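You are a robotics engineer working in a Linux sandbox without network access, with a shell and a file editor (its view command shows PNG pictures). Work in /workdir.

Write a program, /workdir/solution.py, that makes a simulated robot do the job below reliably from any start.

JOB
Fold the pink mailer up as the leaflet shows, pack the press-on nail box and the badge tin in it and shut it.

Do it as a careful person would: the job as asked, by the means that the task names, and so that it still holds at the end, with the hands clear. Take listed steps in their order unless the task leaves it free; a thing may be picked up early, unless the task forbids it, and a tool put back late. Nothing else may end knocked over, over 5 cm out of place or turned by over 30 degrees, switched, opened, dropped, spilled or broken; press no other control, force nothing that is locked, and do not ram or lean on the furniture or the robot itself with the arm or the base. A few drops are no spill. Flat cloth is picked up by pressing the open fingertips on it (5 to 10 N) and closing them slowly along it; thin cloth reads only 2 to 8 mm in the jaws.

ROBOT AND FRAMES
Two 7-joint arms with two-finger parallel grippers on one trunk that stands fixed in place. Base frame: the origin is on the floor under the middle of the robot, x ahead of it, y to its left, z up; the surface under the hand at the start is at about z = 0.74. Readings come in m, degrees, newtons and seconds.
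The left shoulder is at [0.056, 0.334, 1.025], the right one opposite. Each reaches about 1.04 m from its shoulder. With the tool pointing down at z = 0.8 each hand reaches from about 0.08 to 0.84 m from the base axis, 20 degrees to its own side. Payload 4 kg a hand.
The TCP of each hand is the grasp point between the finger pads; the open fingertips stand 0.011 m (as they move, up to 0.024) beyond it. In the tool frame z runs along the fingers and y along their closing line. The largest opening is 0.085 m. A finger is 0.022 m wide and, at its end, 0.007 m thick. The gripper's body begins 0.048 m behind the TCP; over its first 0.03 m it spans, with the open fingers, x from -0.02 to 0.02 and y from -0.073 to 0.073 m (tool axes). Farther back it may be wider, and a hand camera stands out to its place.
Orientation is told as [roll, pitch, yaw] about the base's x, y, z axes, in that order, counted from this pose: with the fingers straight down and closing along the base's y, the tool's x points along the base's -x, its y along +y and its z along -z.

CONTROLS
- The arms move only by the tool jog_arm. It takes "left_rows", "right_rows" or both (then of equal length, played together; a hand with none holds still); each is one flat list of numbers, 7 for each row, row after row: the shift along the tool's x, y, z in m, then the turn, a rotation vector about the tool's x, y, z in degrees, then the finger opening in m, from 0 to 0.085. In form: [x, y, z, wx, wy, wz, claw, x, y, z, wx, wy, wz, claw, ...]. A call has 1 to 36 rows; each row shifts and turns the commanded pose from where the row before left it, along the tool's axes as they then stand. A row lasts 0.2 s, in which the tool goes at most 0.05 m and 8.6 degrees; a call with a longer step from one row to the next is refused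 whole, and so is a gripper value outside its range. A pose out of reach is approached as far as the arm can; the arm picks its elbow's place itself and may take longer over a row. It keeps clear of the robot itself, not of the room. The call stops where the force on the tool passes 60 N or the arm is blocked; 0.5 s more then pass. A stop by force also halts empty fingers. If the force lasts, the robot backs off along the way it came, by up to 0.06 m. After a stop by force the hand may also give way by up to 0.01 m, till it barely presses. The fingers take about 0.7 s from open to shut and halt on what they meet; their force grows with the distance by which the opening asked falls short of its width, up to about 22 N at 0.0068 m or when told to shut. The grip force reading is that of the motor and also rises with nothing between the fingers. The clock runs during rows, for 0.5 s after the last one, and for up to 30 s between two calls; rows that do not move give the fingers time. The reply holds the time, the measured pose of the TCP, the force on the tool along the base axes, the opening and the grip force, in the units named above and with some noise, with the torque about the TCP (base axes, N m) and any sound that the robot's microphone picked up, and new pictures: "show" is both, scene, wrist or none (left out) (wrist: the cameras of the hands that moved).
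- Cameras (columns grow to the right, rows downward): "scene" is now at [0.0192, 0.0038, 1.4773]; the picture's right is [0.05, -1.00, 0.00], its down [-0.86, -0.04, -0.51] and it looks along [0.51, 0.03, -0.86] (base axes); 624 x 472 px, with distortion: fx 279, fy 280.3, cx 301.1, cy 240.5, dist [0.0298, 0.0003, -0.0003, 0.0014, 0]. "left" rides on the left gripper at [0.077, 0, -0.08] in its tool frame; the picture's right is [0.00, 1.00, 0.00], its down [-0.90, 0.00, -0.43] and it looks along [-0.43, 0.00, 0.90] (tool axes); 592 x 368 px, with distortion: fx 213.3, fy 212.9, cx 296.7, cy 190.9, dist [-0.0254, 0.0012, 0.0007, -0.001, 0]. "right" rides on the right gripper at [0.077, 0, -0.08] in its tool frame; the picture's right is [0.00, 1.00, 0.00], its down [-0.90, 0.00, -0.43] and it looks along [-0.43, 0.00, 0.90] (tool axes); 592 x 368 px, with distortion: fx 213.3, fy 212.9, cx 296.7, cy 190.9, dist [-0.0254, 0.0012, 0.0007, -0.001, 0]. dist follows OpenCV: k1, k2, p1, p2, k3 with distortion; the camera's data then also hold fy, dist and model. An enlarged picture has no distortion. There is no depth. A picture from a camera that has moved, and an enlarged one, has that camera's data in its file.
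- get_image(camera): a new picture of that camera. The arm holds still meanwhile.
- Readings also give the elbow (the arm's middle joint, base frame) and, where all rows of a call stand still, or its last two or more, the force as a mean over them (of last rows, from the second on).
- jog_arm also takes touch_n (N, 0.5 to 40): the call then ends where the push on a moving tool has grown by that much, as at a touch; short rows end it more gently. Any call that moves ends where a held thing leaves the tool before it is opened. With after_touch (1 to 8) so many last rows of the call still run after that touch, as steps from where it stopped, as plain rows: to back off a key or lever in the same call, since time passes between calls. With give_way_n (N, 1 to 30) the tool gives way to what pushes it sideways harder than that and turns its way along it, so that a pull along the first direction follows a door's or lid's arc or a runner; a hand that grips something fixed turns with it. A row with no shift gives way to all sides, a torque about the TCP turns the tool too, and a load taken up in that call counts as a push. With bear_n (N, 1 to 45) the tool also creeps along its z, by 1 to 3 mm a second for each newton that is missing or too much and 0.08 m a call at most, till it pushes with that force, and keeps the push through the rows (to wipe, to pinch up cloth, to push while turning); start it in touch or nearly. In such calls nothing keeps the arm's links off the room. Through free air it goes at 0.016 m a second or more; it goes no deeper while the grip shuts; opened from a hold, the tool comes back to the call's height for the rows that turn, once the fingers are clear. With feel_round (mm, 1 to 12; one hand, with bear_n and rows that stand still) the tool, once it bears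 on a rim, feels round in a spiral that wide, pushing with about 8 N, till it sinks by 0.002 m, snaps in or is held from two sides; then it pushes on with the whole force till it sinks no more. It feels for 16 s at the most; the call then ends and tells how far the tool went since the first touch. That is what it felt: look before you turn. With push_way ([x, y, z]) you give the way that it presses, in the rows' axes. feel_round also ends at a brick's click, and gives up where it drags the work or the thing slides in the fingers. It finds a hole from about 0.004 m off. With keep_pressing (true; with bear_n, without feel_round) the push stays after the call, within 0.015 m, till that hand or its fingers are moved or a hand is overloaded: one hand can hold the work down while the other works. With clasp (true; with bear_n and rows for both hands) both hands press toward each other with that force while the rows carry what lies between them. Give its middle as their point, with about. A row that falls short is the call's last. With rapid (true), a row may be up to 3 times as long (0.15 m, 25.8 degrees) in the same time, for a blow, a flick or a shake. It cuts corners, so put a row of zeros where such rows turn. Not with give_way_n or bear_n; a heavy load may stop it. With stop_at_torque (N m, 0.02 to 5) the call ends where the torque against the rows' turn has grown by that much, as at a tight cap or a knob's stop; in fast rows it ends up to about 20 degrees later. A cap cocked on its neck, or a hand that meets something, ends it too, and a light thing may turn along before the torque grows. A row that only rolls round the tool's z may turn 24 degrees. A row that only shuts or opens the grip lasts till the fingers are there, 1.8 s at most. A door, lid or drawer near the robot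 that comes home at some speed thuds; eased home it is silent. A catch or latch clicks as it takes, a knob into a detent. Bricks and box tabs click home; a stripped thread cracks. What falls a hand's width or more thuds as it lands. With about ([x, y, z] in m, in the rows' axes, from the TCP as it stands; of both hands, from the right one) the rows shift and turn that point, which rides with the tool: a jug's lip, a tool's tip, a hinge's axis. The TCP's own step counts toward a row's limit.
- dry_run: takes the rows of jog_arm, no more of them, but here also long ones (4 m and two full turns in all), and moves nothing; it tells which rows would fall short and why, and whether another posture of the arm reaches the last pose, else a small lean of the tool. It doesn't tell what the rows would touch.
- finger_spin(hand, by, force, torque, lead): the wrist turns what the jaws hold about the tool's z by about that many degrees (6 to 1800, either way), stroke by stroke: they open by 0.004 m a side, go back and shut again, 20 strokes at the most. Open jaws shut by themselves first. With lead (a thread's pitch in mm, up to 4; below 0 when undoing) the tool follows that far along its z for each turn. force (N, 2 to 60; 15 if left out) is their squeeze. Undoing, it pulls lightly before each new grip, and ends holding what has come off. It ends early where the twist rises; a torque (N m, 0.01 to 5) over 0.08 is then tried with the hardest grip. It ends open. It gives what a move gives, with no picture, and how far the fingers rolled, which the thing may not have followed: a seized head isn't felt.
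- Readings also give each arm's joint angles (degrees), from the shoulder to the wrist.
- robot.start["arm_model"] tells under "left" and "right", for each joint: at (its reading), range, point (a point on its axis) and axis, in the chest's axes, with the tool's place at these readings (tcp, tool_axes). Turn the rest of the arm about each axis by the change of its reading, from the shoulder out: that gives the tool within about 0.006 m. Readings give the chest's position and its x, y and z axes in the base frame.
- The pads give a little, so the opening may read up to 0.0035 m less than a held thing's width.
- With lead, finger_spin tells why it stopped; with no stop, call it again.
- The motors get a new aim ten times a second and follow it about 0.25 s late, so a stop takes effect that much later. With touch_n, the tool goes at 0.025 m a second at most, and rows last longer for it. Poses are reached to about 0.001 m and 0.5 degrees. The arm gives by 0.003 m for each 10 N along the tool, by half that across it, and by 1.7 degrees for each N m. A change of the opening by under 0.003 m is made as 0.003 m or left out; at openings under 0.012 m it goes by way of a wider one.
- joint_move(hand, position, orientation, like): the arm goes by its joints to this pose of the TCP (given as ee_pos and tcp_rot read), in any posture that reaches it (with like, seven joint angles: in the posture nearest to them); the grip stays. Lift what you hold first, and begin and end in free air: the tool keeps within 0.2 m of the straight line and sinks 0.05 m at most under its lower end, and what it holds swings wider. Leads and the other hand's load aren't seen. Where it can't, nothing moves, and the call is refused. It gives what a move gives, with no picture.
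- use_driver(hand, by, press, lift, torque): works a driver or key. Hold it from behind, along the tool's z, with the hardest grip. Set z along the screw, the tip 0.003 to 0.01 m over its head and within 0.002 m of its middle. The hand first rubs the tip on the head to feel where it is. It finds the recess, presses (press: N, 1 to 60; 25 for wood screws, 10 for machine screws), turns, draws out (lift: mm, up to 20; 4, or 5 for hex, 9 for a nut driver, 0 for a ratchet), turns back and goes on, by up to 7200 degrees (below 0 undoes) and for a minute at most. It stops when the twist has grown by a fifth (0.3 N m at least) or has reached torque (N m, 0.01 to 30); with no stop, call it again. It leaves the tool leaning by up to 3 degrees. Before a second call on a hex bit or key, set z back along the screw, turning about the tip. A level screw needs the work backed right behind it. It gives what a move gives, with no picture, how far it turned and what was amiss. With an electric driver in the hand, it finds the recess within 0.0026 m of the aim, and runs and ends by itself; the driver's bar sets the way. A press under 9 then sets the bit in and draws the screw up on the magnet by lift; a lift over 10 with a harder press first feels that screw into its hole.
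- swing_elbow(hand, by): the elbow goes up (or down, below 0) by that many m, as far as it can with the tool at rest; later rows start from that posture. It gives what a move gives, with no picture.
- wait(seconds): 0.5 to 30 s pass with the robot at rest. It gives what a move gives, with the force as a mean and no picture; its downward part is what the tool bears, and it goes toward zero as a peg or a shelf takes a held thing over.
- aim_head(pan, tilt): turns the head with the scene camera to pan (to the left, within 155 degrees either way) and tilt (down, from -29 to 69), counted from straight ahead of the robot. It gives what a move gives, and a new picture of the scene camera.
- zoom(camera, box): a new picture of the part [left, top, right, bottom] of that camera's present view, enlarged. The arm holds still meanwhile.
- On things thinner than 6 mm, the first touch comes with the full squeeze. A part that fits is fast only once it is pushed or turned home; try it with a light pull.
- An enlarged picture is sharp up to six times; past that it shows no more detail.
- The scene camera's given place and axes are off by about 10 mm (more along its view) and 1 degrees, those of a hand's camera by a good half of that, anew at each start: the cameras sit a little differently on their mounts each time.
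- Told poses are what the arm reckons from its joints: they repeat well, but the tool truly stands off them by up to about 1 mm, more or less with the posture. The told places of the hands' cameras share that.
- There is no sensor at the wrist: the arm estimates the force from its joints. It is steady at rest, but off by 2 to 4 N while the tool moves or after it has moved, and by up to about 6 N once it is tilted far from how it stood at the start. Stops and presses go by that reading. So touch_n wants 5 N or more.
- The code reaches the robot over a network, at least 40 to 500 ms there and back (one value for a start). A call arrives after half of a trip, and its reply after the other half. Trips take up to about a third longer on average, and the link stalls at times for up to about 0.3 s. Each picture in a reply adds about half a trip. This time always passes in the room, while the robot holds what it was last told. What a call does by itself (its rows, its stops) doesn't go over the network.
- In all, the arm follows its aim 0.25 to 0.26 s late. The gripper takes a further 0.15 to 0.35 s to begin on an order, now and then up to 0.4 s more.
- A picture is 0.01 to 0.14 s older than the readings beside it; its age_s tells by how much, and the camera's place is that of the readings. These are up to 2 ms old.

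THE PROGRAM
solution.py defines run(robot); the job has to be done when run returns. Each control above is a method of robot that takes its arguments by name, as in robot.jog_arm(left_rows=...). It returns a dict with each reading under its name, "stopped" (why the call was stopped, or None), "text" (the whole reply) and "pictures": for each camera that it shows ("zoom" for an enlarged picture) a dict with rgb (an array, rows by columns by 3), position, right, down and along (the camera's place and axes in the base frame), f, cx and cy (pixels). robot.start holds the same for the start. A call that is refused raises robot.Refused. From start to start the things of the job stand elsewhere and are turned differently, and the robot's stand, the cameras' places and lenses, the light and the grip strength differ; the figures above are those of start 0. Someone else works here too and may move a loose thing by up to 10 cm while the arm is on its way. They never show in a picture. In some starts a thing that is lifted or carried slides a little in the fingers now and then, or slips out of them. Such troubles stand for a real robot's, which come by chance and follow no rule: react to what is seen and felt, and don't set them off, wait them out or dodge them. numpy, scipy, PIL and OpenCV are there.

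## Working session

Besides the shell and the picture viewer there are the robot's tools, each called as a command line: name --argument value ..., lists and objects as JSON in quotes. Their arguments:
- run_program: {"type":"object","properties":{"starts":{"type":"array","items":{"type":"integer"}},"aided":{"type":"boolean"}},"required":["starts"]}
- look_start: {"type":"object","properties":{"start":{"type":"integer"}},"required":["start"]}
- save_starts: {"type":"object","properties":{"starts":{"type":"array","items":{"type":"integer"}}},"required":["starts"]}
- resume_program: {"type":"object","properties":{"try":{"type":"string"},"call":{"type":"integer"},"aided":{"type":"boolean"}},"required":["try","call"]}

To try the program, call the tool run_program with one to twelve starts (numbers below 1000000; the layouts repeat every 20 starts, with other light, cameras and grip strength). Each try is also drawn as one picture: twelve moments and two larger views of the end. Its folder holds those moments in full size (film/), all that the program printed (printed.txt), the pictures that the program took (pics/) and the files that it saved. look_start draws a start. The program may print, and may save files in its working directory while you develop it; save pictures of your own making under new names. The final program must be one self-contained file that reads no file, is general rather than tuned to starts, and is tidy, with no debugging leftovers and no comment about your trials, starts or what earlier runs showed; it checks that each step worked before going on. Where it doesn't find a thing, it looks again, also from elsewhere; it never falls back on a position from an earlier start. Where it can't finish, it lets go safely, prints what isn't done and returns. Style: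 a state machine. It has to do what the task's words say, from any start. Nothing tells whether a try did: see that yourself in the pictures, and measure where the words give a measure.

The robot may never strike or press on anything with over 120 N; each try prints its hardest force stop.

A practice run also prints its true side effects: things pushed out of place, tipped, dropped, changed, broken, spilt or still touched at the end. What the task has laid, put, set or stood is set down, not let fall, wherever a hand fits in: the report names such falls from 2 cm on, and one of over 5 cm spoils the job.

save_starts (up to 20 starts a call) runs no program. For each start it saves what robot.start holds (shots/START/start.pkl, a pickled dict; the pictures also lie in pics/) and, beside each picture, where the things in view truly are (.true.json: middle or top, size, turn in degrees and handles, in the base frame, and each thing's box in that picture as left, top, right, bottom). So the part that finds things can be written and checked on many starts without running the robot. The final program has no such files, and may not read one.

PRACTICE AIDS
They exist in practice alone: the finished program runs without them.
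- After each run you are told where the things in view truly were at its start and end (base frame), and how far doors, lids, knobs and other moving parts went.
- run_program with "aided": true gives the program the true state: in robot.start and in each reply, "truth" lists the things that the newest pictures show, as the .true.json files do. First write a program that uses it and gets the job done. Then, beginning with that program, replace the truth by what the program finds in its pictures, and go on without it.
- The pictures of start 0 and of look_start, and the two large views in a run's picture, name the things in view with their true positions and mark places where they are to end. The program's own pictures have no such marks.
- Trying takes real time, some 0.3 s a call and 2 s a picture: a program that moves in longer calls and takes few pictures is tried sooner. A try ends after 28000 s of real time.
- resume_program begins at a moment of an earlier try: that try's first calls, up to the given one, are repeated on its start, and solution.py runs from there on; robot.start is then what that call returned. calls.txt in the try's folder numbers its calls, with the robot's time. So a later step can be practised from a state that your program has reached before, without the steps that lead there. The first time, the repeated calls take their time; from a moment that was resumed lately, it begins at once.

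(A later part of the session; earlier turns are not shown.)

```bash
    def survey(self):
        self.arms.get_ready()
        self.eyes.aim_head()
        blank = self.eyes.calibrate(self.eyes.find_blank())
        self.span = self.eyes.find_span(blank)
        self.mailer = blank
        return State.CHOOSE

    def choose(self):
        if not self.steps:
            return State.DONE
        if self.loose:
            self.loose = self.eyes.find_items(self.loose, self.mailer, self.span)
            self.hand_for = self.hand_for or dict(zip(sorted(self.loose, key=lambda name: -self.loose[name][1]), SIDES))
        if self.items_in_the_way():
            return State.CLEAR
        if not self.at_station():
            return State.PLACE
        return State.PACK if self.loose and len(self.steps) == STEPS_AFTER_PACKING else State.FOLD

    def clear(self):
        name = self.items_in_the_way()[0]
        distance = WORK_HALF_WIDTH + ITEM_RADIUS[name] + 25
        self.hands.move_aside(self.hand_for[name], name, self.loose[name], self.mailer, distance)
        self.look()
        return State.CHOOSE

    def place(self):
        before, goal = self.mailer, self.station()
        self.eyes.watch(before)
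        if before.folds.get("front wall", 0) > 70:
            self.hands.slide_mailer(before, goal)
        else:
            self.hands.drag_blank(*self.next_drag(goal))
        self.look()
        if np.abs(self.mailer.points() - before.points()).max() < 4:
            raise StepFailed("the mailer did not follow the hands")
        return State.CHOOSE

    def fold(self):
        step = self.steps[0]
        self.eyes.watch(self.mailer)
        self.arms.work = self.mailer.frame
        step.motion(self.hands, self.mailer.folds)
        self.look(step.leaves)
        for crease, least in step.least.items():
            if self.mailer.folds[crease] < least:
                raise StepFailed(f"the {crease} stands at only {self.mailer.folds[crease]:.0f} degrees")
        self.steps.pop(0)
        return State.CHOOSE

    def pack(self):
        name = min(self.loose, key=list(ITEM_FINDERS).index)
        self.eyes.watch(self.mailer)
        self.hands.pack(self.hand_for[name], name, self.loose[name], self.mailer)
        self.look()
        if self.eyes.find_packed(name, self.mailer) is None:
            raise StepFailed(f"the {name} is not in the mailer")
        del self.loose[name]
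        return State.CHOOSE

    def recover(self):
        self.arms.back_out()
        if self.mailer is None:
            return State.SURVEY
        self.look(self.steps[0].leaves)
        return State.CHOOSE

    def give_up(self):
        with suppress(StepFailed, self.robot.Refused):
            self.arms.back_out()
            self.arms.go_home()
        undone = [step.name for step in self.steps] + [f"pack the {name}" for name in self.loose]
        print("Not done: " + ", ".join(undone) + ".")

    def look(self, hoped=None):
        self.arms.go_home()
        self.mailer = self.eyes.find_mailer(self.mailer, hoped or {})

    def items_in_the_way(self):
        spread_out = any(self.mailer.folds.get(f"{name} wall top", 0) < 45 for name in SIDE_NAME.values())
        return [name for name, place in self.loose.items()
                if spread_out and abs(place[1]) < WORK_HALF_WIDTH + ITEM_RADIUS[name]]

    def station(self):
        """Where the next step wants the mailer: near enough to reach behind it, and on the table."""
        edge, far = self.span
        return {"start": vec(edge + 150, 0, -90),
                "near": vec(max(edge + 35, min(400, far - 335)), 10, -84),
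                "middle": vec(max(445, edge + 120), 0, -90)}[self.steps[0].station]

    def at_station(self):
        slack = (15, 40, 8) if self.steps[0].station == "start" else (12, 15, 5)
        return np.all(np.abs(wrap(self.station() - self.mailer.place)) < slack)

    def next_drag(self, goal):
        """The blank's middle, and the hands' next shift and swing; big turns are made well clear of the leaflet."""
        middle = apply(self.mailer.frame, BLANK_MIDDLE)
        swing = wrap(goal[2] - self.mailer.place[2])
        to_turning_spot = vec(self.span[0] + 145, 0, 0) - middle
        if abs(swing) < 20:
            shift = apply(on_table(*goal), BLANK_MIDDLE) - middle
        else:
            shift, swing = to_turning_spot, swing * (np.linalg.norm(to_turning_spot) < 35)
        shift = unit(shift) * min(np.linalg.norm(shift), 130)
        return middle, shift / DRAG_YIELD, np.clip(swing / DRAG_YIELD, -70, 70)


def run(robot):
    Job(robot).run()
E
cat >> dev/spy.py <<'E'
E
cat > dev/trace.py <<'E'
def _ab(n): return ''.join(w[0] for w in n.replace('pink mailer ','').replace('lid wing','wing').split()).upper()
_PIV={'front wall':(0,-51.5),'back wall':(0,51.5),'left outer wall':(-93.2,0),'right outer wall':(93.2,0)}
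def _trace(cls,name,after):
    f=getattr(cls,name)
    def g(self,*a,**k):
        r=f(self,*a,**k); after(self,r,*a); return r
    setattr(cls,name,g)
def _look(job,r,hoped=None):
    m=job.mailer; T=SPY.fresh; tr={_ab(t['name']):t['now'] for t in T if 'now' in t}; e=''
    P=[(_PIV[t['name'][12:]],t['pivot']) for t in T if t['name'][12:] in _PIV]+[((0,0),t['centre']) for t in T if t['name']=='pink mailer']
    if P: e=m.place-least_squares(lambda p:np.r_[np.ravel([(apply(on_table(*p),(*a,0))-from_base(b))[:2] for a,b in P]),1e-3*(p-m.place)],m.place).x
    show=dict.fromkeys(['front wall','back wall','lid',*(hoped or [])])
    log('  look',SPY.n,SPY.t,m.place,'err',e,' '.join(f"{_ab(n)}={m.folds[n]:.0f}"+(f"/{tr[_ab(n)]:.0f}" if _ab(n) in tr else '') for n in show if n in m.folds),'ag %.2f %.2f'%(agreement(_V[0],m),agreement(_V[0],m,hoped or PANELS)),*_N); _N.clear()
    with open('looks.pkl','ab') as f: pickle.dump((SPY.n,tuple(m),dict(job.eyes.errors),job.span,len(job.steps),job.loose,job.hand_for,job.eyes.head_sees),f)
    if type(SPY.r).__name__=='Sim': SPY.r.snap(str(SPY.n)); log('     hits',SPY.r.say())
import pickle
_V=[None]; _N=[]; _tm=track_mailer
def track_mailer(views,*a): _V[0]=views; r=_tm(views,*a); r or log('   track failed',SPY.n); return r
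_trace(Job,'look',_look)
_trace(Job,'survey',lambda j,r:log('survey',SPY.t,j.mailer.place,np.array(j.span),j.eyes.head_sees))
_trace(Job,'choose',lambda j,r:log(SPY.n,r.name,j.steps[0].name if r is State.FOLD else list(j.loose.values()) if r.name in('CLEAR','PACK') else ''))
_trace(Eyes,'find_packed',lambda j,r,n,m:log('  packed',n,r,[apply(np.linalg.inv(m.frame),from_base(t['centre'])) for t in SPY.fresh if n in t['name']]))
_trace(Arms,'lag',lambda j,r,s:_N.append('lag%s'%r))
_trace(Arms,'opening',lambda j,r,s:_N.append('o%.1f'%r))
def print(*a): builtins.print(*a); log('PRINT',SPY.n,*a)
def run(robot):
    global SPY
    SPY=Spy(robot); job=Job(SPY)
    if 'setup' in globals(): setup(job)
    job.run()
E
cat > sim/cam.py <<'E'
"""Pictures and joint_move for the local stand-in."""
from sim import *
class Sim(Sim):
    blind=False; shove=None
    def picture(s,pos,C,f,cx,cy,W,H):
        if not hasattr(s,'S'): s.S=shapes(s.m)
        yy,xx=np.mgrid[:H,:W]; ray=np.stack([(xx-cx)/f,(yy-cy)/f,np.ones((H,W))],-1); w=ray@C.T; t=(0.74-pos[2])/np.minimum(w[...,2],-1e-6); P=pos+w*t[...,None]
        tb=s.m.geom('table'); on=(np.abs(P[...,:2]-tb.pos[:2])<tb.size[:2]).all(-1); im=np.where(on[...,None],[150,175,160],[200,150,90]).astype(np.uint8); zb=np.where(on,t,9.)
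        for (faces,col,name),x,r in zip(s.S,s.d.geom_xpos,s.d.geom_xmat):
            if name=='table': continue
            r=C.T@r.reshape(3,3); x=C.T@(x-pos)
            for Q,n0 in faces:
                n=r@n0; Q=Q@r.T+x
                if Q[0]@n>=0 or Q[:,2].min()<0.012: continue
                px=Q[:,:2]/Q[:,2:]*f+[cx,cy]; lo=np.clip(np.floor(px.min(0)),0,[W,H]).astype(int); hi=np.clip(np.ceil(px.max(0))+1,0,[W,H]).astype(int)
                if (hi<=lo).any(): continue
                sl=np.s_[lo[1]:hi[1],lo[0]:hi[0]]; e=np.roll(px,-1,0)-px; cr=e[:,0]*(yy[sl][...,None]-px[:,1])-e[:,1]*(xx[sl][...,None]-px[:,0])
                z=(Q[0]@n)/(ray[sl]@n-1e-12); ok=((cr>=0).all(-1)|(cr<=0).all(-1))&(z<zb[sl]); zb[sl][ok]=z[ok]
                c=(np.array([230,170,180]) if abs(n0@s.flat(name))>0.9 else np.array([130]*3)) if '.' in name else np.array([60]*3) if '_' in name else np.array([205,175,230]) if name=='nail' else np.array([225]*3) if name=='leaflet' else col*200
                im[sl][ok]=c*(0.8+0.2*(C@n)[2])
        return dict(rgb=cv2.GaussianBlur(im,(0,0),.6),position=pos,right=C[:,0],down=C[:,1],along=C[:,2],f=f,cx=cx,cy=cy)
    def flat(s,name): return s.d.geom(name).xmat.reshape(3,3).T@s.d.body(name.split('.')[0]).xmat.reshape(3,3)[:,2]
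    def scene(s,box=(0,0,624,472)):
        k=624/(box[2]-box[0]); a=np.radians(57); C=np.array([[0,-1,0],[-np.sin(a),0,-np.cos(a)],[np.cos(a),0,-np.sin(a)]]).T
        p=s.picture(np.array([.02,0,1.477]),C,279*k,(312-box[0])*k,(236-box[1])*k,624,472)
        if s.blind: p['rgb'][:]=255
        return p
    def shot(s,k,p): r=s.reply(); r['pictures']={k:p}; cv2.imwrite('/tmp/loc/last.png',p['rgb'][...,::-1]); return r
    def aim_head(s,**k): return s.shot('scene',s.scene())
    def zoom(s,camera,box): return s.shot('zoom',s.scene(box))
    def get_image(s,camera):
        if camera=='scene': return s.aim_head()
        T=s.pose(camera); a=np.arctan2(.43,.9); C=T[:3,:3]@np.array([[0,1,0],[-np.cos(a),0,-np.sin(a)],[-np.sin(a),0,np.cos(a)]]).T
        return s.shot(camera,s.picture((T@[.077,0,-.08,1])[:3],C,213.,296.,190.,592,368))
    def joint_move(s,hand,position,orientation,like):
        T=np.eye(4); T[:3,:3]=Rot.from_euler('xyz',orientation,degrees=True).as_matrix()@DOWN; T[:3,3]=position
        s.arm[hand].q=np.radians(like); s.arm[hand].ik(T,20); s.cmd[hand]=T; s.aim(hand,T); s.step(75); return s.reply()
    def jog_arm(s,**k):
        n=len(s.click); r=super().jog_arm(**k)
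        if len(s.click)>n: r['text']+='\nheard: click'
        if s.shove and s.d.time>s.shove[0][0]:
            _,b,dx,dy=s.shove.pop(0); a=s.m.jnt_qposadr[s.m.body(b).jntadr[0]]; s.d.qpos[a:a+2]+=dx,dy
        return r
def layout(k):
    T={t['name']:t for t in json.load(open(f'/workdir/shots/{k}/pics/000_scene.true.json'))['things']}; n=T['press-on nail box']
    edge=[315,215,262,260,215,315,312,315,260,215,260,363,315,264,257,317,367,315,216,315][k%20]/1000
    return dict(k=k,edge=edge,items=[(*n['centre'][:2],np.radians(n['yaw'])),T['badge tin']['centre'][:2]])
E
cat > sim/go2.py <<'E'
import sys,os,time,traceback,glob
os.environ['OMP_NUM_THREADS']='1'; os.environ['OPENBLAS_NUM_THREADS']='1'
sys.path.insert(0,'/workdir/sim'); from cam import *
k=int(sys.argv[1]); files=sorted(glob.glob('/workdir/src/*.py'))+['/workdir/dev/spy.py','/workdir/dev/trace.py']+[a for a in sys.argv[2:] if a.endswith('.py')]
src=''.join(open(a).read() for a in files); kw=eval('dict('+','.join(a for a in sys.argv[2:] if not a.endswith('.py'))+')')
d=f'/tmp/loc/{k}'; os.makedirs(d,exist_ok=True); os.chdir(d); os.system('rm -f *'); open('prog.py','w').write(src)
g={'__name__':'__main__'}; exec(compile(src,d+'/prog.py','exec'),g); extra={a:kw.pop(a) for a in('blind','shove') if a in kw}
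r=Sim(**{**layout(k),**g.get('SIM',{}),**kw}); r.__dict__.update(extra); t=time.time()
try: g['run'](r)
except Exception: traceback.print_exc()
r.save(); print(open('log.txt').read()); print('wall',round(time.time()-t),'robot',round(r.d.time),'clicks',r.click)
E
python sim/go2.py 8 2>&1 | cut -c1-200
```

```text
The mailer is folded, packed and shut.
survey 27.7 [430.4  43.9 -79.5] [259. 697.] True
28 CLEAR [array([503.7, 353.8,  22. ]), array([ 524.2, -273.8,    0. ])]
  look 38 37.9 [430.4  43.9 -79.5] err [ 0.  0. -0.]  ag 0.96 0.96 o84.2 o84.2 lag[0. 0. 0.] o53.9
     hits table/tin:2 r_apad/table:15 r_bpad/table:15 r_apad/tin:4 r_bpad/tin:4
39 PLACE 
  look 48 49.7 [403.7 -12.  -93.2] err [-0.  0. -0.]  ag 0.97 0.97
     hits B/l_apad:8 B/r_bpad:11 BW/l_apad:4 ROW/r_bpad:2
49 FOLD fold the front wall
  look 67 84.8 [404.1 -12.1 -93.2] err [ 0.2 -0.1 -0. ] FW=88/88 LFE=-2/-1 RFE=-2/-1 ag 0.97 0.98 lag[-0.  -5.7  1.6]
     hits B/r_apad:35 l_apad/table:5 l_bpad/table:8 FW/l_bpad:7 FW/l_apad:7 LFE/LOW:17 RFE/ROW:17 B/LFE:58 B/RFE:58
68 PLACE 
  look 76 94.1 [362.4  10.  -84.1] err [ 0.2  0.1 -0. ] FW=87/87 ag 0.97 0.97
     hits FW/r_apad:13 FW/r_bpad:12
77 FOLD raise the lid
  look 97 138.8 [361.2  10.  -83.6] err [ 0.4 -0.   0. ] FW=87/87 BW=75/76 L=3/2 ag 0.96 0.69 lag[-0.1  4.6  1.6]
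     hits ROW/r_apad:10 ROW/r_bpad:10 l_apad/table:6 l_bpad/table:6 TF/l_apad:8 TF/l_bpad:6 LBE/LOW:4 B/LBE:6 B/RBE:6 RBE/ROW:4
98 FOLD fold the back wall
  look 111 176.8 [361.   10.  -83.5] err [0.4 0.  0. ] FW=87/87 BW=86/87 L=3/1 LBE=-2/-1 RBE=-1/-1 ag 0.96 0.90
     hits ROW/r_apad:10 ROW/r_bpad:10 BW/l_apad:8 BW/l_bpad:8 B/LBE:62 B/RBE:62 LBE/LOW:17 RBE/ROW:17
112 PLACE 
  look 121 188.2 [445.2   0.  -89.9] err [ 0.5 -0.1  0. ] FW=86/87 BW=77/78 L=1/1 ag 0.96 0.96
     hits FW/r_apad:12 FW/r_bpad:13
122 FOLD fold the left front ear
  look 135 213.6 [445.5  -0.1 -89.9] err [ 0.7 -0.2  0.1] FW=81/82 BW=77/78 L=1/1 LFE=90/91 ag 0.96 0.80
     hits B/r_bpad:36 LFE/l_bpad:2 LFE/l_bback:3
136 FOLD fold the left back ear
  look 149 239.6 [445.3  -0.1 -89.9] err [ 0.6 -0.2  0. ] FW=81/82 BW=76/77 L=2/0 LBE=91/92 ag 0.96 0.87
     hits B/r_bpad:36 LBE/l_aback:2 LBE/l_apad:3 LBE/l_bpad:5 LLW/l_bcoupler:1 LBE/l_bback:3
150 FOLD fold the right front ear
  look 164 266.5 [445.   -0.1 -90. ] err [ 0.3 -0.1  0. ] FW=81/81 BW=76/77 L=2/0 RFE=90/90 ag 0.96 0.80
     hits B/l_apad:36 RFE/r_apad:2 RFE/r_aback:2
165 FOLD fold the right back ear
  look 179 294.0 [444.9  -0.  -90. ] err [ 0.2 -0.1 -0. ] FW=81/81 BW=75/77 L=3/0 RBE=91/91 ag 0.96 0.87
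     hits B/l_apad:36 RBE/r_bback:2 RBE/r_bpad:4 RBE/r_apad:3 RLW/r_acoupler:3 RBE/r_aback:3
180 FOLD square the walls
  look 195 319.1 [445.  -0. -90.] err [ 0.2 -0.1 -0.1] FW=88/88 BW=85/86 L=3/2 ag 0.96 0.97
     hits B/l_apad:36 FW/r_apad:2 FW/r_bpad:2 RLW/r_bback:1 B/LBE:0 B/RBE:0
196 FOLD raise the left wall
  look 214 351.6 [445.5  -0.1 -90.1] err [ 0.8 -0.1 -0.1] FW=87/87 BW=85/86 L=2/2 LOW=48/49 ag 0.96 0.90 lag[-5.4  0.   1.6]
     hits B/r_bpad:36 l_apad/table:6 l_bpad/table:6 LIW/l_apad:7 LIW/l_bpad:7 LWT/l_apad:5 LWT/l_bpad:6 LOW/l_bpad:3 LOW/l_apad:2 LFE/LOW:1 LBE/LOW:0
215 FOLD raise the right wall
  look 233 384.1 [445.2  -0.1 -90. ] err [ 0.5 -0.1 -0.1] FW=87/87 BW=85/86 L=2/1 ROW=49/49 ag 0.96 0.90 lag[ 5.2 -0.   1.6]
     hits B/l_apad:36 r_apad/table:6 r_bpad/table:6 RIW/r_apad:6 RIW/r_bpad:7 RWT/r_apad:4 RWT/r_bpad:6 ROW/r_apad:2 ROW/r_bpad:3 RFE/ROW:1 RBE/ROW:1
234 FOLD roll the left wall in
   !! 245 401.9 jog_arm None ['heard: click']
  look 250 410.9 [445.2  -0.2 -90. ] err [ 0.5 -0.3 -0.1] FW=89/89 BW=89/90 L=1/0 LOW=90/90 LWT=90/90 LIW=90/90 LFE=89/90 LBE=90/90 ag 0.96 0.92
     hits B/r_bpad:36 LIW/l_bback:2 LFE/LOW:3 LBE/LOW:3 LIW/l_bpad:30 LBE/LWT:5 LOW/l_apad:17 LFE/LWT:2 B/LIW:15 LFE/LIW:5 LBE/LIW:5
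251 FOLD roll the right wall in
   !! 262 428.7 jog_arm None ['heard: click']
  look 267 437.7 [445.2  -0.1 -90.1] err [ 0.5 -0.2 -0.1] FW=89/89 BW=89/89 L=1/0 ROW=91/90 RWT=90/90 RIW=90/90 RFE=89/90 RBE=90/90 ag 0.97 0.92
     hits B/l_apad:37 RIW/r_aback:2 RFE/ROW:3 RBE/ROW:3 RIW/r_apad:31 RFE/RWT:3 RBE/RWT:4 ROW/r_bpad:19 B/RIW:15 RFE/RIW:3 RBE/RIW:4
268 FOLD fold the left wing
  look 281 464.7 [445.4  -0.1 -90. ] err [ 0.7 -0.1 -0. ] FW=89/89 BW=89/89 L=-1/-1 LW=95/95 ag 0.96 0.86
     hits B/r_bpad:36 LLW/l_bpad:4 BW/LWT:1 BW/RWT:1 LLW/l_bback:6
282 FOLD fold the right wing
  look 295 491.7 [445.5  -0.  -90. ] err [ 0.8 -0.1 -0. ] FW=89/89 BW=90/89 L=-3/-1 RW=95/95 ag 0.96 0.86
     hits B/l_apad:36 RLW/r_apad:4 BW/LWT:1 BW/RWT:1 RLW/r_aback:6
296 PACK [array([503.7, 353.8,  22. ]), array([ 522.5, -316.2,    0. ])]
  look 312 511.5 [445.5  -0.  -90. ] err [ 0.8 -0.1 -0. ] FW=89/89 BW=91/89 L=-4/-1 ag 0.96 0.96 lag[-0. -0.  0.] o54.9
     hits l_apad/table:15 l_bpad/table:15 l_apad/nail:9 l_bpad/nail:10 B/nail:1
  packed nail box [-36.    4.6 269.9] []
314 PACK [array([ 522.5, -316.2,    0. ])]
  look 330 531.1 [445.5  -0.1 -90. ] err [ 0.8 -0.1 -0. ] FW=89/89 BW=90/89 L=-3/-1 ag 0.97 0.97 lag[0. 0. 0.] o53.9
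     hits table/tin:2 r_apad/table:15 r_bpad/table:15 r_bpad/tin:6 r_apad/tin:4
  packed badge tin [36.5  1.5 90. ] []
331 FOLD fold the tuck flap
  look 341 549.7 [448.7  -0.  -90. ] err [ 0.8 -0.1 -0. ] FW=88/89 BW=94/89 L=-5/2 TF=53/51 ag 0.95 0.93
     hits TF/r_apad:6 TF/r_bpad:3
341 FOLD shut the lid
  look 356 575.0 [448.3  -0.3 -89.6] err [ 0.7 -0.2 -0. ] FW=89/89 BW=91/90 L=90/92 TF=83/87 LW=95/94 RW=95/95 ag 0.96 0.91
     hits B/nail:0 B/tin:0 TF/r_bpad:6 L/r_apad:6 BW/l_bpad:4 FW/r_bpad:0 FW/TF:2 B/TF:2
356 DONE 
PRINT 356 The mailer is folded, packed and shut.

wall 62 robot 575 clicks {'R', 'L'}
```

```bash
cd /workdir; ls; wc -l src/*.py dev/*.py; cat src/a_geom.py src/b_model.py
```

```text
dev
pics
runs
shots
sim
solution.py
src
start0
tools
    78 src/a_geom.py
    99 src/b_model.py
   164 src/b_vision.py
    84 src/b_vision2.py
   174 src/c_arms.py
   133 src/d_eyes.py
   343 src/e_moves.py
   206 src/f_job.py
    29 dev/e1.py
     3 dev/e10.py
     6 dev/e11.py
     3 dev/e12.py
    13 dev/e13.py
     5 dev/e14.py
     4 dev/e15.py
    16 dev/e16.py
    11 dev/e2.py
    17 dev/e3.py
    20 dev/e4.py
    25 dev/e5.py
    31 dev/e6.py
    28 dev/e7.py
    31 dev/e8.py
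    27 dev/e9.py
   109 dev/lib.py
    25 dev/spy.py
   173 dev/st.py
    30 dev/trace.py
    19 dev/v1.py
     7 dev/v2.py
  1913 total
"""Fold a roll-end mailer from its flat blank, pack two things in it and shut it.

Lengths are in mm and angles in degrees. The table frame is the robot's base frame raised to the
table top. The mailer frame lies under the middle of the mailer's floor, with x to its right end
and y toward its lid. One hand pins the mailer down while the other folds; every crease is bent
well past its final angle and held there, because the card springs back.
"""
import re
from collections import Counter
from contextlib import contextmanager, suppress
from enum import Enum, auto
from functools import partial
from typing import Callable, NamedTuple

import cv2
import numpy as np
from scipy.ndimage import map_coordinates
from scipy.optimize import least_squares
from scipy.spatial.transform import Rotation

TABLE_TOP = np.array([0.0, 0.0, 740.0])
X, Y, Z = np.eye(3)
LEFT, RIGHT = SIDES = (-1, 1)
FRONT, BACK = ENDS = (-1, 1)
SIDE_NAME = {LEFT: "left", RIGHT: "right"}
END_NAME = {FRONT: "front", BACK: "back"}


class StepFailed(Exception):
    """A step went wrong; it may be tried again."""


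# ---------------------------------------------------------------- geometry

def vec(*values):
    return np.array(values, float)


def dot(a, b):
    return np.sum(a * b, axis=-1, keepdims=True)


def unit(vectors):
    return vectors / (np.linalg.norm(vectors, axis=-1, keepdims=True) + 1e-12)


def turn(axis, degrees):
    return cv2.Rodrigues(unit(axis) * np.radians(degrees))[0]


def frame(origin=(0, 0, 0), rotation=np.eye(3)):
    matrix = np.eye(4)
    matrix[:3, :3], matrix[:3, 3] = rotation, origin
    return matrix


def on_table(x, y, yaw):
    return frame((x, y, 0), turn(Z, yaw))


def apply(matrix, points):
    return np.asarray(points, float) @ matrix[:3, :3].T + matrix[:3, 3]


def around(points, margin):
    """The points, moved by a margin toward each corner of the table."""
    return points[:, None] + margin * vec((1, 1, 0), (1, -1, 0), (-1, 1, 0), (-1, -1, 0))


def wrap(degrees, period=360):
    return (degrees + period / 2) % period - period / 2


def from_base(position):
    """A position as the robot tells it, in the table frame."""
    return np.array(position) * 1000 - TABLE_TOP


# ---------------------------------------------------------------- the mailer

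CARD = 2.8
HALF_CARD = CARD / 2
WALL_HINGE, SIDE_HINGE, EAR_HINGE, WING_HINGE = 51.5, 93.2, 90, 82
WALL_HEIGHT, LID_DEPTH = 58, 99.9
BLANK_MIDDLE = vec(0, 37, 0)


class Panel:
    """A flat, convex part of the blank, with points along its rim."""

    def __init__(self, parent, outward, corners):
        self.parent = parent
        self.axis = np.cross(outward, Z)
        self.corners = np.array([(*corner, 0) for corner in corners], float)
        self.hinge = self.corners[0]
        edges = np.roll(self.corners, -1, axis=0) - self.corners
        self.normals = unit(np.cross(edges, Z))
        self.normals *= np.sign(self.normals[0] @ (self.hinge - self.corners.mean(axis=0)))
        self.limits = np.sum(self.normals * self.corners, axis=1)
        counts = np.round(np.linalg.norm(edges, axis=1) / 7).astype(int)
        self.rim = np.concatenate([corner + np.outer((np.arange(n) + 0.5) / n, edge)
                                   for corner, edge, n in zip(self.corners, edges, counts)])
        self.rim_normals = np.repeat(self.normals, counts, axis=0)

    def contains(self, points):
        return np.all(points @ self.normals.T <= self.limits, axis=1)


def die_cut():
    """The panels of the blank, parents first; the first corner of each lies on its crease."""
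    def strip(x0, x1, y0, y1):
        return [(x0, y0), (x1, y0), (x1, y1), (x0, y1)]

    tuck = [(77.5, 209.4)] + [(53.5 + 24 * np.cos(a), 237.3 + 24 * np.sin(a)) for a in np.linspace(0, np.pi / 2, 6)]
    ear = [(90, 54.5), (134, 54.5), (137.2, 58), (137.2, 91.2), (118, 105.2), (90, 107)]
    wing = [(82, 112), (100, 120), (116, 133), (126, 145), (131.2, 155), (131.2, 185.3), (82, 202.4)]
    panels = {
        "floor": Panel(None, Y, strip(-93.2, 93.2, -51.5, 51.5)),
        "front wall": Panel("floor", -Y, strip(-90, 90, -51.5, -109.3)),
        "back wall": Panel("floor", Y, strip(-90, 90, 51.5, 109.5)),
        "lid": Panel("back wall", Y, strip(-82, 82, 109.5, 209.4)),
        "tuck flap": Panel("lid", Y, tuck + [(-x, y) for x, y in tuck[::-1]]),
    }
    for side, name in SIDE_NAME.items():
        out = side * X
        for end, wall in END_NAME.items():
            panels[f"{name} {wall} ear"] = Panel(f"{wall} wall", out, [(side * x, end * y) for x, y in ear])
        panels[f"{name} outer wall"] = Panel("floor", out, strip(side * 93.2, side * 151.3, -52.7, 52.7))
        panels[f"{name} wall top"] = Panel(f"{name} outer wall", out, strip(side * 151.3, side * 158.1, -48.7, 48.7))
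        panels[f"{name} inner wall"] = Panel(f"{name} wall top", out, strip(side * 158.1, side * 213.3, -45.8, 45.8))
        panels[f"{name} wing"] = Panel("lid", out, [(side * x, y) for x, y in wing])
    return panels


PANELS = die_cut()
RIM = np.concatenate([panel.rim for panel in PANELS.values()])
RIM_NORMALS = np.concatenate([panel.rim_normals for panel in PANELS.values()])
RIM_PANEL = np.repeat(np.arange(len(PANELS)), [len(panel.rim) for panel in PANELS.values()])
RIM_IS_CUT = ~np.any([panel.contains(RIM + 0.5 * RIM_NORMALS) for panel in PANELS.values()], axis=0)


class Mailer(NamedTuple):
    """Where the mailer lies (x, y, yaw) and how far each crease is folded."""
    place: np.ndarray
    folds: dict

    @property
    def frame(self):
        return on_table(*self.place)

    def folded(self, folds):
        return Mailer(self.place, {**self.folds, **folds})

    def panel_frames(self):
        """For each panel, what takes its points from the flat blank to the table frame."""
        frames = {None: self.frame @ frame(Z * HALF_CARD)}
        for name, panel in PANELS.items():
            bend = turn(panel.axis, self.folds.get(name, 0))
            frames[name] = frames[panel.parent] @ frame(panel.hinge - bend @ panel.hinge, bend)
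        return np.array([frames[name] for name in PANELS])

    def points(self, flat=RIM, panels=RIM_PANEL):
        frames = self.panel_frames()[panels]
        return np.einsum("nij,nj->ni", frames[:, :3, :3], flat) + frames[:, :3, 3]

    def card_before(self, eye, points):
        """How far before each point the line of sight first meets the card; -inf where it never does."""
        ahead = np.full(len(points), -np.inf)
        for panel, inverse in zip(PANELS.values(), np.linalg.inv(self.panel_frames())):
            local = apply(inverse, points)
            back = unit(apply(inverse, eye) - local)
            distance = -local[:, 2] / (back[:, 2] + 1e-12)
            met = panel.contains(local + back * distance[:, None])
            ahead[met] = np.maximum(ahead[met], distance[met])
        return ahead
```

```bash
cd /workdir; cat src/b_vision.py src/b_vision2.py
```

```text
# ---------------------------------------------------------------- seeing

TINT = 12
ITEM_HEIGHT = 18


class View:
    """A picture, with the place of its camera and the error of that place as far as it is known."""

    def __init__(self, picture, camera, error):
        self.camera, self.error = camera, error
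        self.rgb = np.asarray(picture["rgb"], np.float32)
        self.told = frame(from_base(picture["position"]),
                          np.column_stack([picture[axis] for axis in ("right", "down", "along")]))
        self.focal = vec(picture["f"], picture.get("fy") or picture["f"])
        self.centre = vec(picture["cx"], picture["cy"])
        self.distortion = np.zeros(5) if picture.get("dist") is None else picture["dist"]
        self.smooth = cv2.GaussianBlur(self.rgb, (0, 0), 0.8)
        # Well over 0 on the mailer, well under 0 on the green table, near 0 on cut edges and arms.
        self.pink = self.smooth @ np.float32([1, -2, 1])

    def pose(self, error=None):
        error = self.error if error is None else error
        return self.told @ frame(error[:3], cv2.Rodrigues(np.radians(error[3:]))[0])

    @property
    def eye(self):
        return self.pose()[:3, 3]

    def project(self, points, error=None):
        local = apply(np.linalg.inv(self.pose(error)), points)
        x, y = np.moveaxis(np.clip(local[..., :2] / np.maximum(local[..., 2:], 1), -3, 3), -1, 0)
        k1, k2, p1, p2, k3 = self.distortion
        r2 = np.minimum(x * x + y * y, 4)
        radial = 1 + r2 * (k1 + r2 * (k2 + r2 * k3))
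        return self.centre + self.focal * np.stack([x * radial + 2 * p1 * x * y + p2 * (r2 + 2 * x * x),
                                                    y * radial + 2 * p2 * x * y + p1 * (r2 + 2 * y * y)], -1)

    def shows(self, pixels, margin=4):
        return np.all((pixels > margin) & (pixels < np.subtract(self.pink.shape[::-1], margin)), axis=-1)

    def from_above(self, image, grid):
        """The image at a grid of points in the table frame."""
        return cv2.remap(image, self.project(grid).astype(np.float32), None, cv2.INTER_LINEAR)


def level_grid(low, high, height, step):
    x, y = np.mgrid[low[0]:high[0]:step, low[1]:high[1]:step]
    return np.stack([x, y, np.full(x.shape, height)], axis=-1).astype(float)


def sample(image, pixels, order=1):
    return map_coordinates(image, np.moveaxis(pixels, -1, 0)[::-1], order=order)


class Rim:
    """The points of the mailer's rim that a view should show, and where the pink really ends near them."""

    def __init__(self, view, mailer, reach):
        self.view = view
        self.find(*self.choose(mailer), reach)

    def choose(self, mailer):
        """Keep the points in sight that lie on the outline or beside a cut edge that faces the camera."""
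        eye, turns = self.view.eye, mailer.panel_frames()[RIM_PANEL, :3, :3]
        outward, normal = np.einsum("nij,nj->ni", turns, RIM_NORMALS), turns[:, :, 2]
        sight, along = unit(eye - mailer.points()), np.cross(outward, normal)
        across = unit(np.cross(sight, along))
        across *= np.sign(dot(across, outward))
        round_crease = dot(across, outward) * RIM_NORMALS + dot(across, normal) * Z
        flat = RIM + HALF_CARD * np.where(RIM_IS_CUT[:, None], np.sign(dot(sight, normal)) * Z, round_crease)
        points = mailer.points(flat)
        in_sight = self.view.shows(self.view.project(points)) & (mailer.card_before(eye, points - 2 * outward) < 4)
        on_outline = np.isinf(mailer.card_before(eye, points + 4 * across))
        by_cut_edge = RIM_IS_CUT & (dot(outward, sight)[:, 0] > 0.5)
        keep = in_sight & (on_outline | by_cut_edge)
        self.flat, self.panels = flat[keep], RIM_PANEL[keep]
        return points[keep], along[keep], across[keep]

    def find(self, points, along, across, reach):
        """Look across the rim, up to reach either way, for the steepest drop in pink."""
        pixels = self.view.project(points)
        normals = unit(self.view.project(points + along) - pixels)[:, ::-1] * [1, -1]
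        per_mm = dot(self.view.project(points + across) - pixels, normals)
        self.normals = normals * np.sign(per_mm)
        steps = np.linspace(-1, 1, 49)
        offsets = steps * np.maximum(reach * np.abs(per_mm), 2)
        lines = pixels[:, None] + offsets[..., None] * self.normals[:, None]
        inner, outer = (np.maximum(sample(self.view.pink, lines + d * self.normals[:, None]), -15) for d in (-1.2, 1.2))
        drop = (inner - outer) * (inner > 15) * (1 - 0.3 * steps ** 2)
        best = drop.argmax(axis=1)
        self.found = (drop.max(axis=1) > 12) & (np.abs(steps[best]) < 1)
        self.pixels = lines[np.arange(len(lines)), best]

    def misfit(self, mailer, error):
        pixels = self.view.project(mailer.points(self.flat, self.panels), error)
        return dot(pixels - self.pixels, self.normals)[self.found, 0]


def fit_mailer(views, guess, creases=(), calibrate=False, reaches=(14, 9, 5, 3, 2)):
    """Fit the mailer's place and these creases to its rim; with calibrate, the cameras' errors too."""
    errors = {view.camera: view.error for view in views} if calibrate else {}
    values = np.concatenate([guess.place, [guess.folds.get(name, 0) for name in creases], *errors.values()])
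    split = 3 + len(creases)
    expected = np.r_[values[:split], np.zeros(6 * len(errors))]
    spread = vec(30, 30, 10, *[6] * len(creases), *[8, 8, 12, 1, 1, 1] * len(errors))

    def unpack(values):
        return (Mailer(values[:3], guess.folds).folded(dict(zip(creases, values[3:split]))),
                dict(zip(errors, values[split:].reshape(-1, 6))))

    def residuals(values, rims, softness):
        mailer, errors = unpack(values)
        misfit = np.concatenate([rim.misfit(mailer, errors.get(rim.view.camera)) for rim in rims])
        return np.r_[misfit / (1 + (misfit / softness) ** 2) ** 0.4, (values - expected) / spread]

    for reach in reaches:
        rims = [Rim(view, unpack(values)[0], reach) for view in views]
        values = least_squares(residuals, values, args=(rims, reach / 3), x_scale=spread, max_nfev=8).x
        for view in views:
            view.error = unpack(values)[1].get(view.camera, view.error)
    return unpack(values)[0]


def agreement(views, mailer, panels=PANELS):
    """The share of these panels' rim that is seen where it should be."""
    numbers = [list(PANELS).index(name) for name in panels]
    rims = [Rim(view, mailer, 2) for view in views]
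    found = np.concatenate([rim.found[np.isin(rim.panels, numbers)] for rim in rims])
    return (found.sum() + 1) / (len(found) + 3)


def search_mailer(views, guess, reach, swing):
    """Try places and turns round the guess for the one at which the card covers most pink."""
    inside = Mailer(np.zeros(3), guess.folds).points(RIM - 6 * RIM_NORMALS)[::6]
    spots = level_grid(guess.place[:2] - reach, guess.place[:2] + reach + 1, 0, 10).reshape(-1, 1, 3)
    yaws = guess.place[2] + np.arange(-swing, swing + 1, 5)
    cover = np.zeros((len(yaws), len(spots)))
    for view in views:
        is_pink = cv2.GaussianBlur(np.clip(view.pink / 30, -1, 1), (0, 0), 2)
        cover += [sample(is_pink, view.project(spots + inside @ turn(Z, yaw).T), 0).mean(axis=1) for yaw in yaws]
    yaw, spot = np.unravel_index(cover.argmax(), cover.shape)
    return Mailer(vec(*spots[spot, 0, :2], yaws[yaw]), guess.folds)


def track_mailer(views, last, hoped):
    """The mailer after a step that may have made the hoped folds fully, partly or not at all."""
    standing = [name for name in ("front wall", "back wall") if last.folds.get(name)]
    creases = list(dict.fromkeys([*hoped, *standing, *["lid"] * ("back wall" in standing)]))
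    best, best_score = None, 0
    for part in (1, 0, 0.75, 0.5, 0.25) if hoped else (1,):
        guess = last.folded({name: part * angle + (1 - part) * last.folds.get(name, 0) for name, angle in hoped.items()})
        fits = [fit_mailer(views, guess, creases)]
        if agreement(views, fits[0]) < 0.8:
            fits.append(fit_mailer(views, search_mailer(views, guess, 130, 45), creases))
        for mailer in fits:
            whole, changed = agreement(views, mailer), agreement(views, mailer, hoped or PANELS)
            if whole > 0.8 and changed > 0.65:
                return mailer
            if whole > 0.6 and whole + changed / 3 > best_score:
                best, best_score = mailer, whole + changed / 3
    return best


def silhouette(view, mailer):
    mask = np.zeros(view.pink.shape, np.uint8)
    for panel, placed in zip(PANELS.values(), mailer.panel_frames()):
        cv2.fillConvexPoly(mask, np.int32(view.project(apply(placed, panel.corners)).round()), 1)
    return cv2.dilate(mask, np.ones((5, 5)))


def largest_patch(mask):
    count, labels, stats, _ = cv2.connectedComponentsWithStats(np.uint8(mask))
    return labels == 1 + stats[1:, cv2.CC_STAT_AREA].argmax() if count > 1 else labels > 0


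def free_span(views, mailer):
    """The x of the table's near edge, and of the first big thing behind the blank, straight ahead."""
    grid = level_grid((130, -300), (950, 300), 0, 3)
    free = np.max([view.from_above(np.uint8(view.pink < -TINT) | silhouette(view, mailer), grid) for view in views], axis=0)
    taken = cv2.morphologyEx(1 - cv2.medianBlur(free, 5), cv2.MORPH_OPEN, np.ones((15, 45)))
    free = largest_patch(taken == 0)[:, np.abs(grid[0, :, 1]) < 110]
    x = grid[free.all(axis=1), 0, 0]
    if len(x) == 0 or np.ptp(x) < 350:
        raise StepFailed("no free stretch of table was seen")
    return x.min(), x.max()


def find_tin(view, grid, allowed, _mailer):
    """The place (x, y, 0) round which the edges in a view from above best form the tin's rim."""
    step = grid[1, 0, 0] - grid[0, 0, 0]
    image = view.from_above(view.smooth, grid)
    slope = cv2.Sobel(image, -1, 0, 1) + 1j * cv2.Sobel(image, -1, 1, 0)
    edges = np.sum(slope ** 2, axis=2)
    edges /= np.abs(edges) + 60 ** 2
    span = np.arange(-(30 // step), 30 // step + 1) * step
    offsets = span[:, None] + 1j * span
    ring = (np.abs(np.abs(offsets) - 25) < 3) * np.exp(2j * np.angle(offsets))
    match = sum(cv2.filter2D(np.float32(part(edges)), -1, np.float32(part(ring))) for part in (np.real, np.imag))
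    match *= allowed / np.abs(ring).sum()
    if match.max() < 0.3:
        return None
    return grid[largest_patch(match > 0.95 * match.max())].mean(axis=0) * [1, 1, 0]


def find_nail_box(view, grid, allowed, mailer):
    """The place (x, y, yaw of the long side) at which the box has the outline of the purple patch."""
    table = view.smooth[view.pink <= np.percentile(view.pink, 15)].mean(axis=0) + 1
    warmth = np.sqrt(1.06 * table[0] / table[2])
    red, green, blue = np.moveaxis(view.from_above(view.smooth, grid) * [1 / warmth, 1, warmth], -1, 0)
    purple = allowed & (red + blue - 2 * green > TINT) & (blue - green > 0.7 * (red - green))
    purple = cv2.morphologyEx(cv2.medianBlur(np.uint8(purple), 3), cv2.MORPH_CLOSE, np.ones((7, 7)))
    patch = grid[largest_patch(purple)][:, :2]
    if len(patch) < 100:
        return None
    middle, _, yaw = cv2.minAreaRect(np.float32(patch))
    top, eye = grid[0, 0, 2], view.eye
    corners = np.array([(x, y, z) for x in (-45, 45) for y in (-27.5, 27.5) for z in (top - ITEM_HEIGHT, top)])
    ways = np.array([turn(Z, yaw + angle)[:2, 0] for angle in range(0, 360, 15)]).T

    def misfit(place):
        points = apply(on_table(*place), corners)
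        outline = eye + (points - eye) * (top - eye[2]) / (points - eye)[:, 2:]
        extents = outline[:, :2] @ ways
        hidden = (mailer.card_before(eye, points) > 25)[extents.argmax(axis=0)]
        excess = extents.max(axis=0) - (patch @ ways).max(axis=0)
        return np.where(hidden & (excess > 0), 0.02 * excess, excess)

    fit = min((least_squares(misfit, vec(*middle, yaw + quarter), loss="soft_l1") for quarter in (0, 90)),
              key=lambda fit: fit.cost)
    return fit.x if np.abs(fit.fun).mean() < 7 else None


ITEM_FINDERS = {"nail box": find_nail_box, "badge tin": find_tin}
ITEM_RADIUS = {"nail box": 53, "badge tin": 27}


def find_on_table(name, view, mailer, low, high):
    grid = level_grid(low, high, ITEM_HEIGHT, 1.5)
    return ITEM_FINDERS[name](view, grid, view.from_above(1 - silhouette(view, mailer), grid) > 0, mailer)


def find_in_mailer(name, view, mailer):
    grid = level_grid(mailer.place[:2] - 130, mailer.place[:2] + 130, CARD + ITEM_HEIGHT, 1)
    inside = np.all(np.abs(apply(np.linalg.inv(mailer.frame), grid))[..., :2] < (85, 55), axis=-1)
    return ITEM_FINDERS[name](view, grid, inside, mailer)
```

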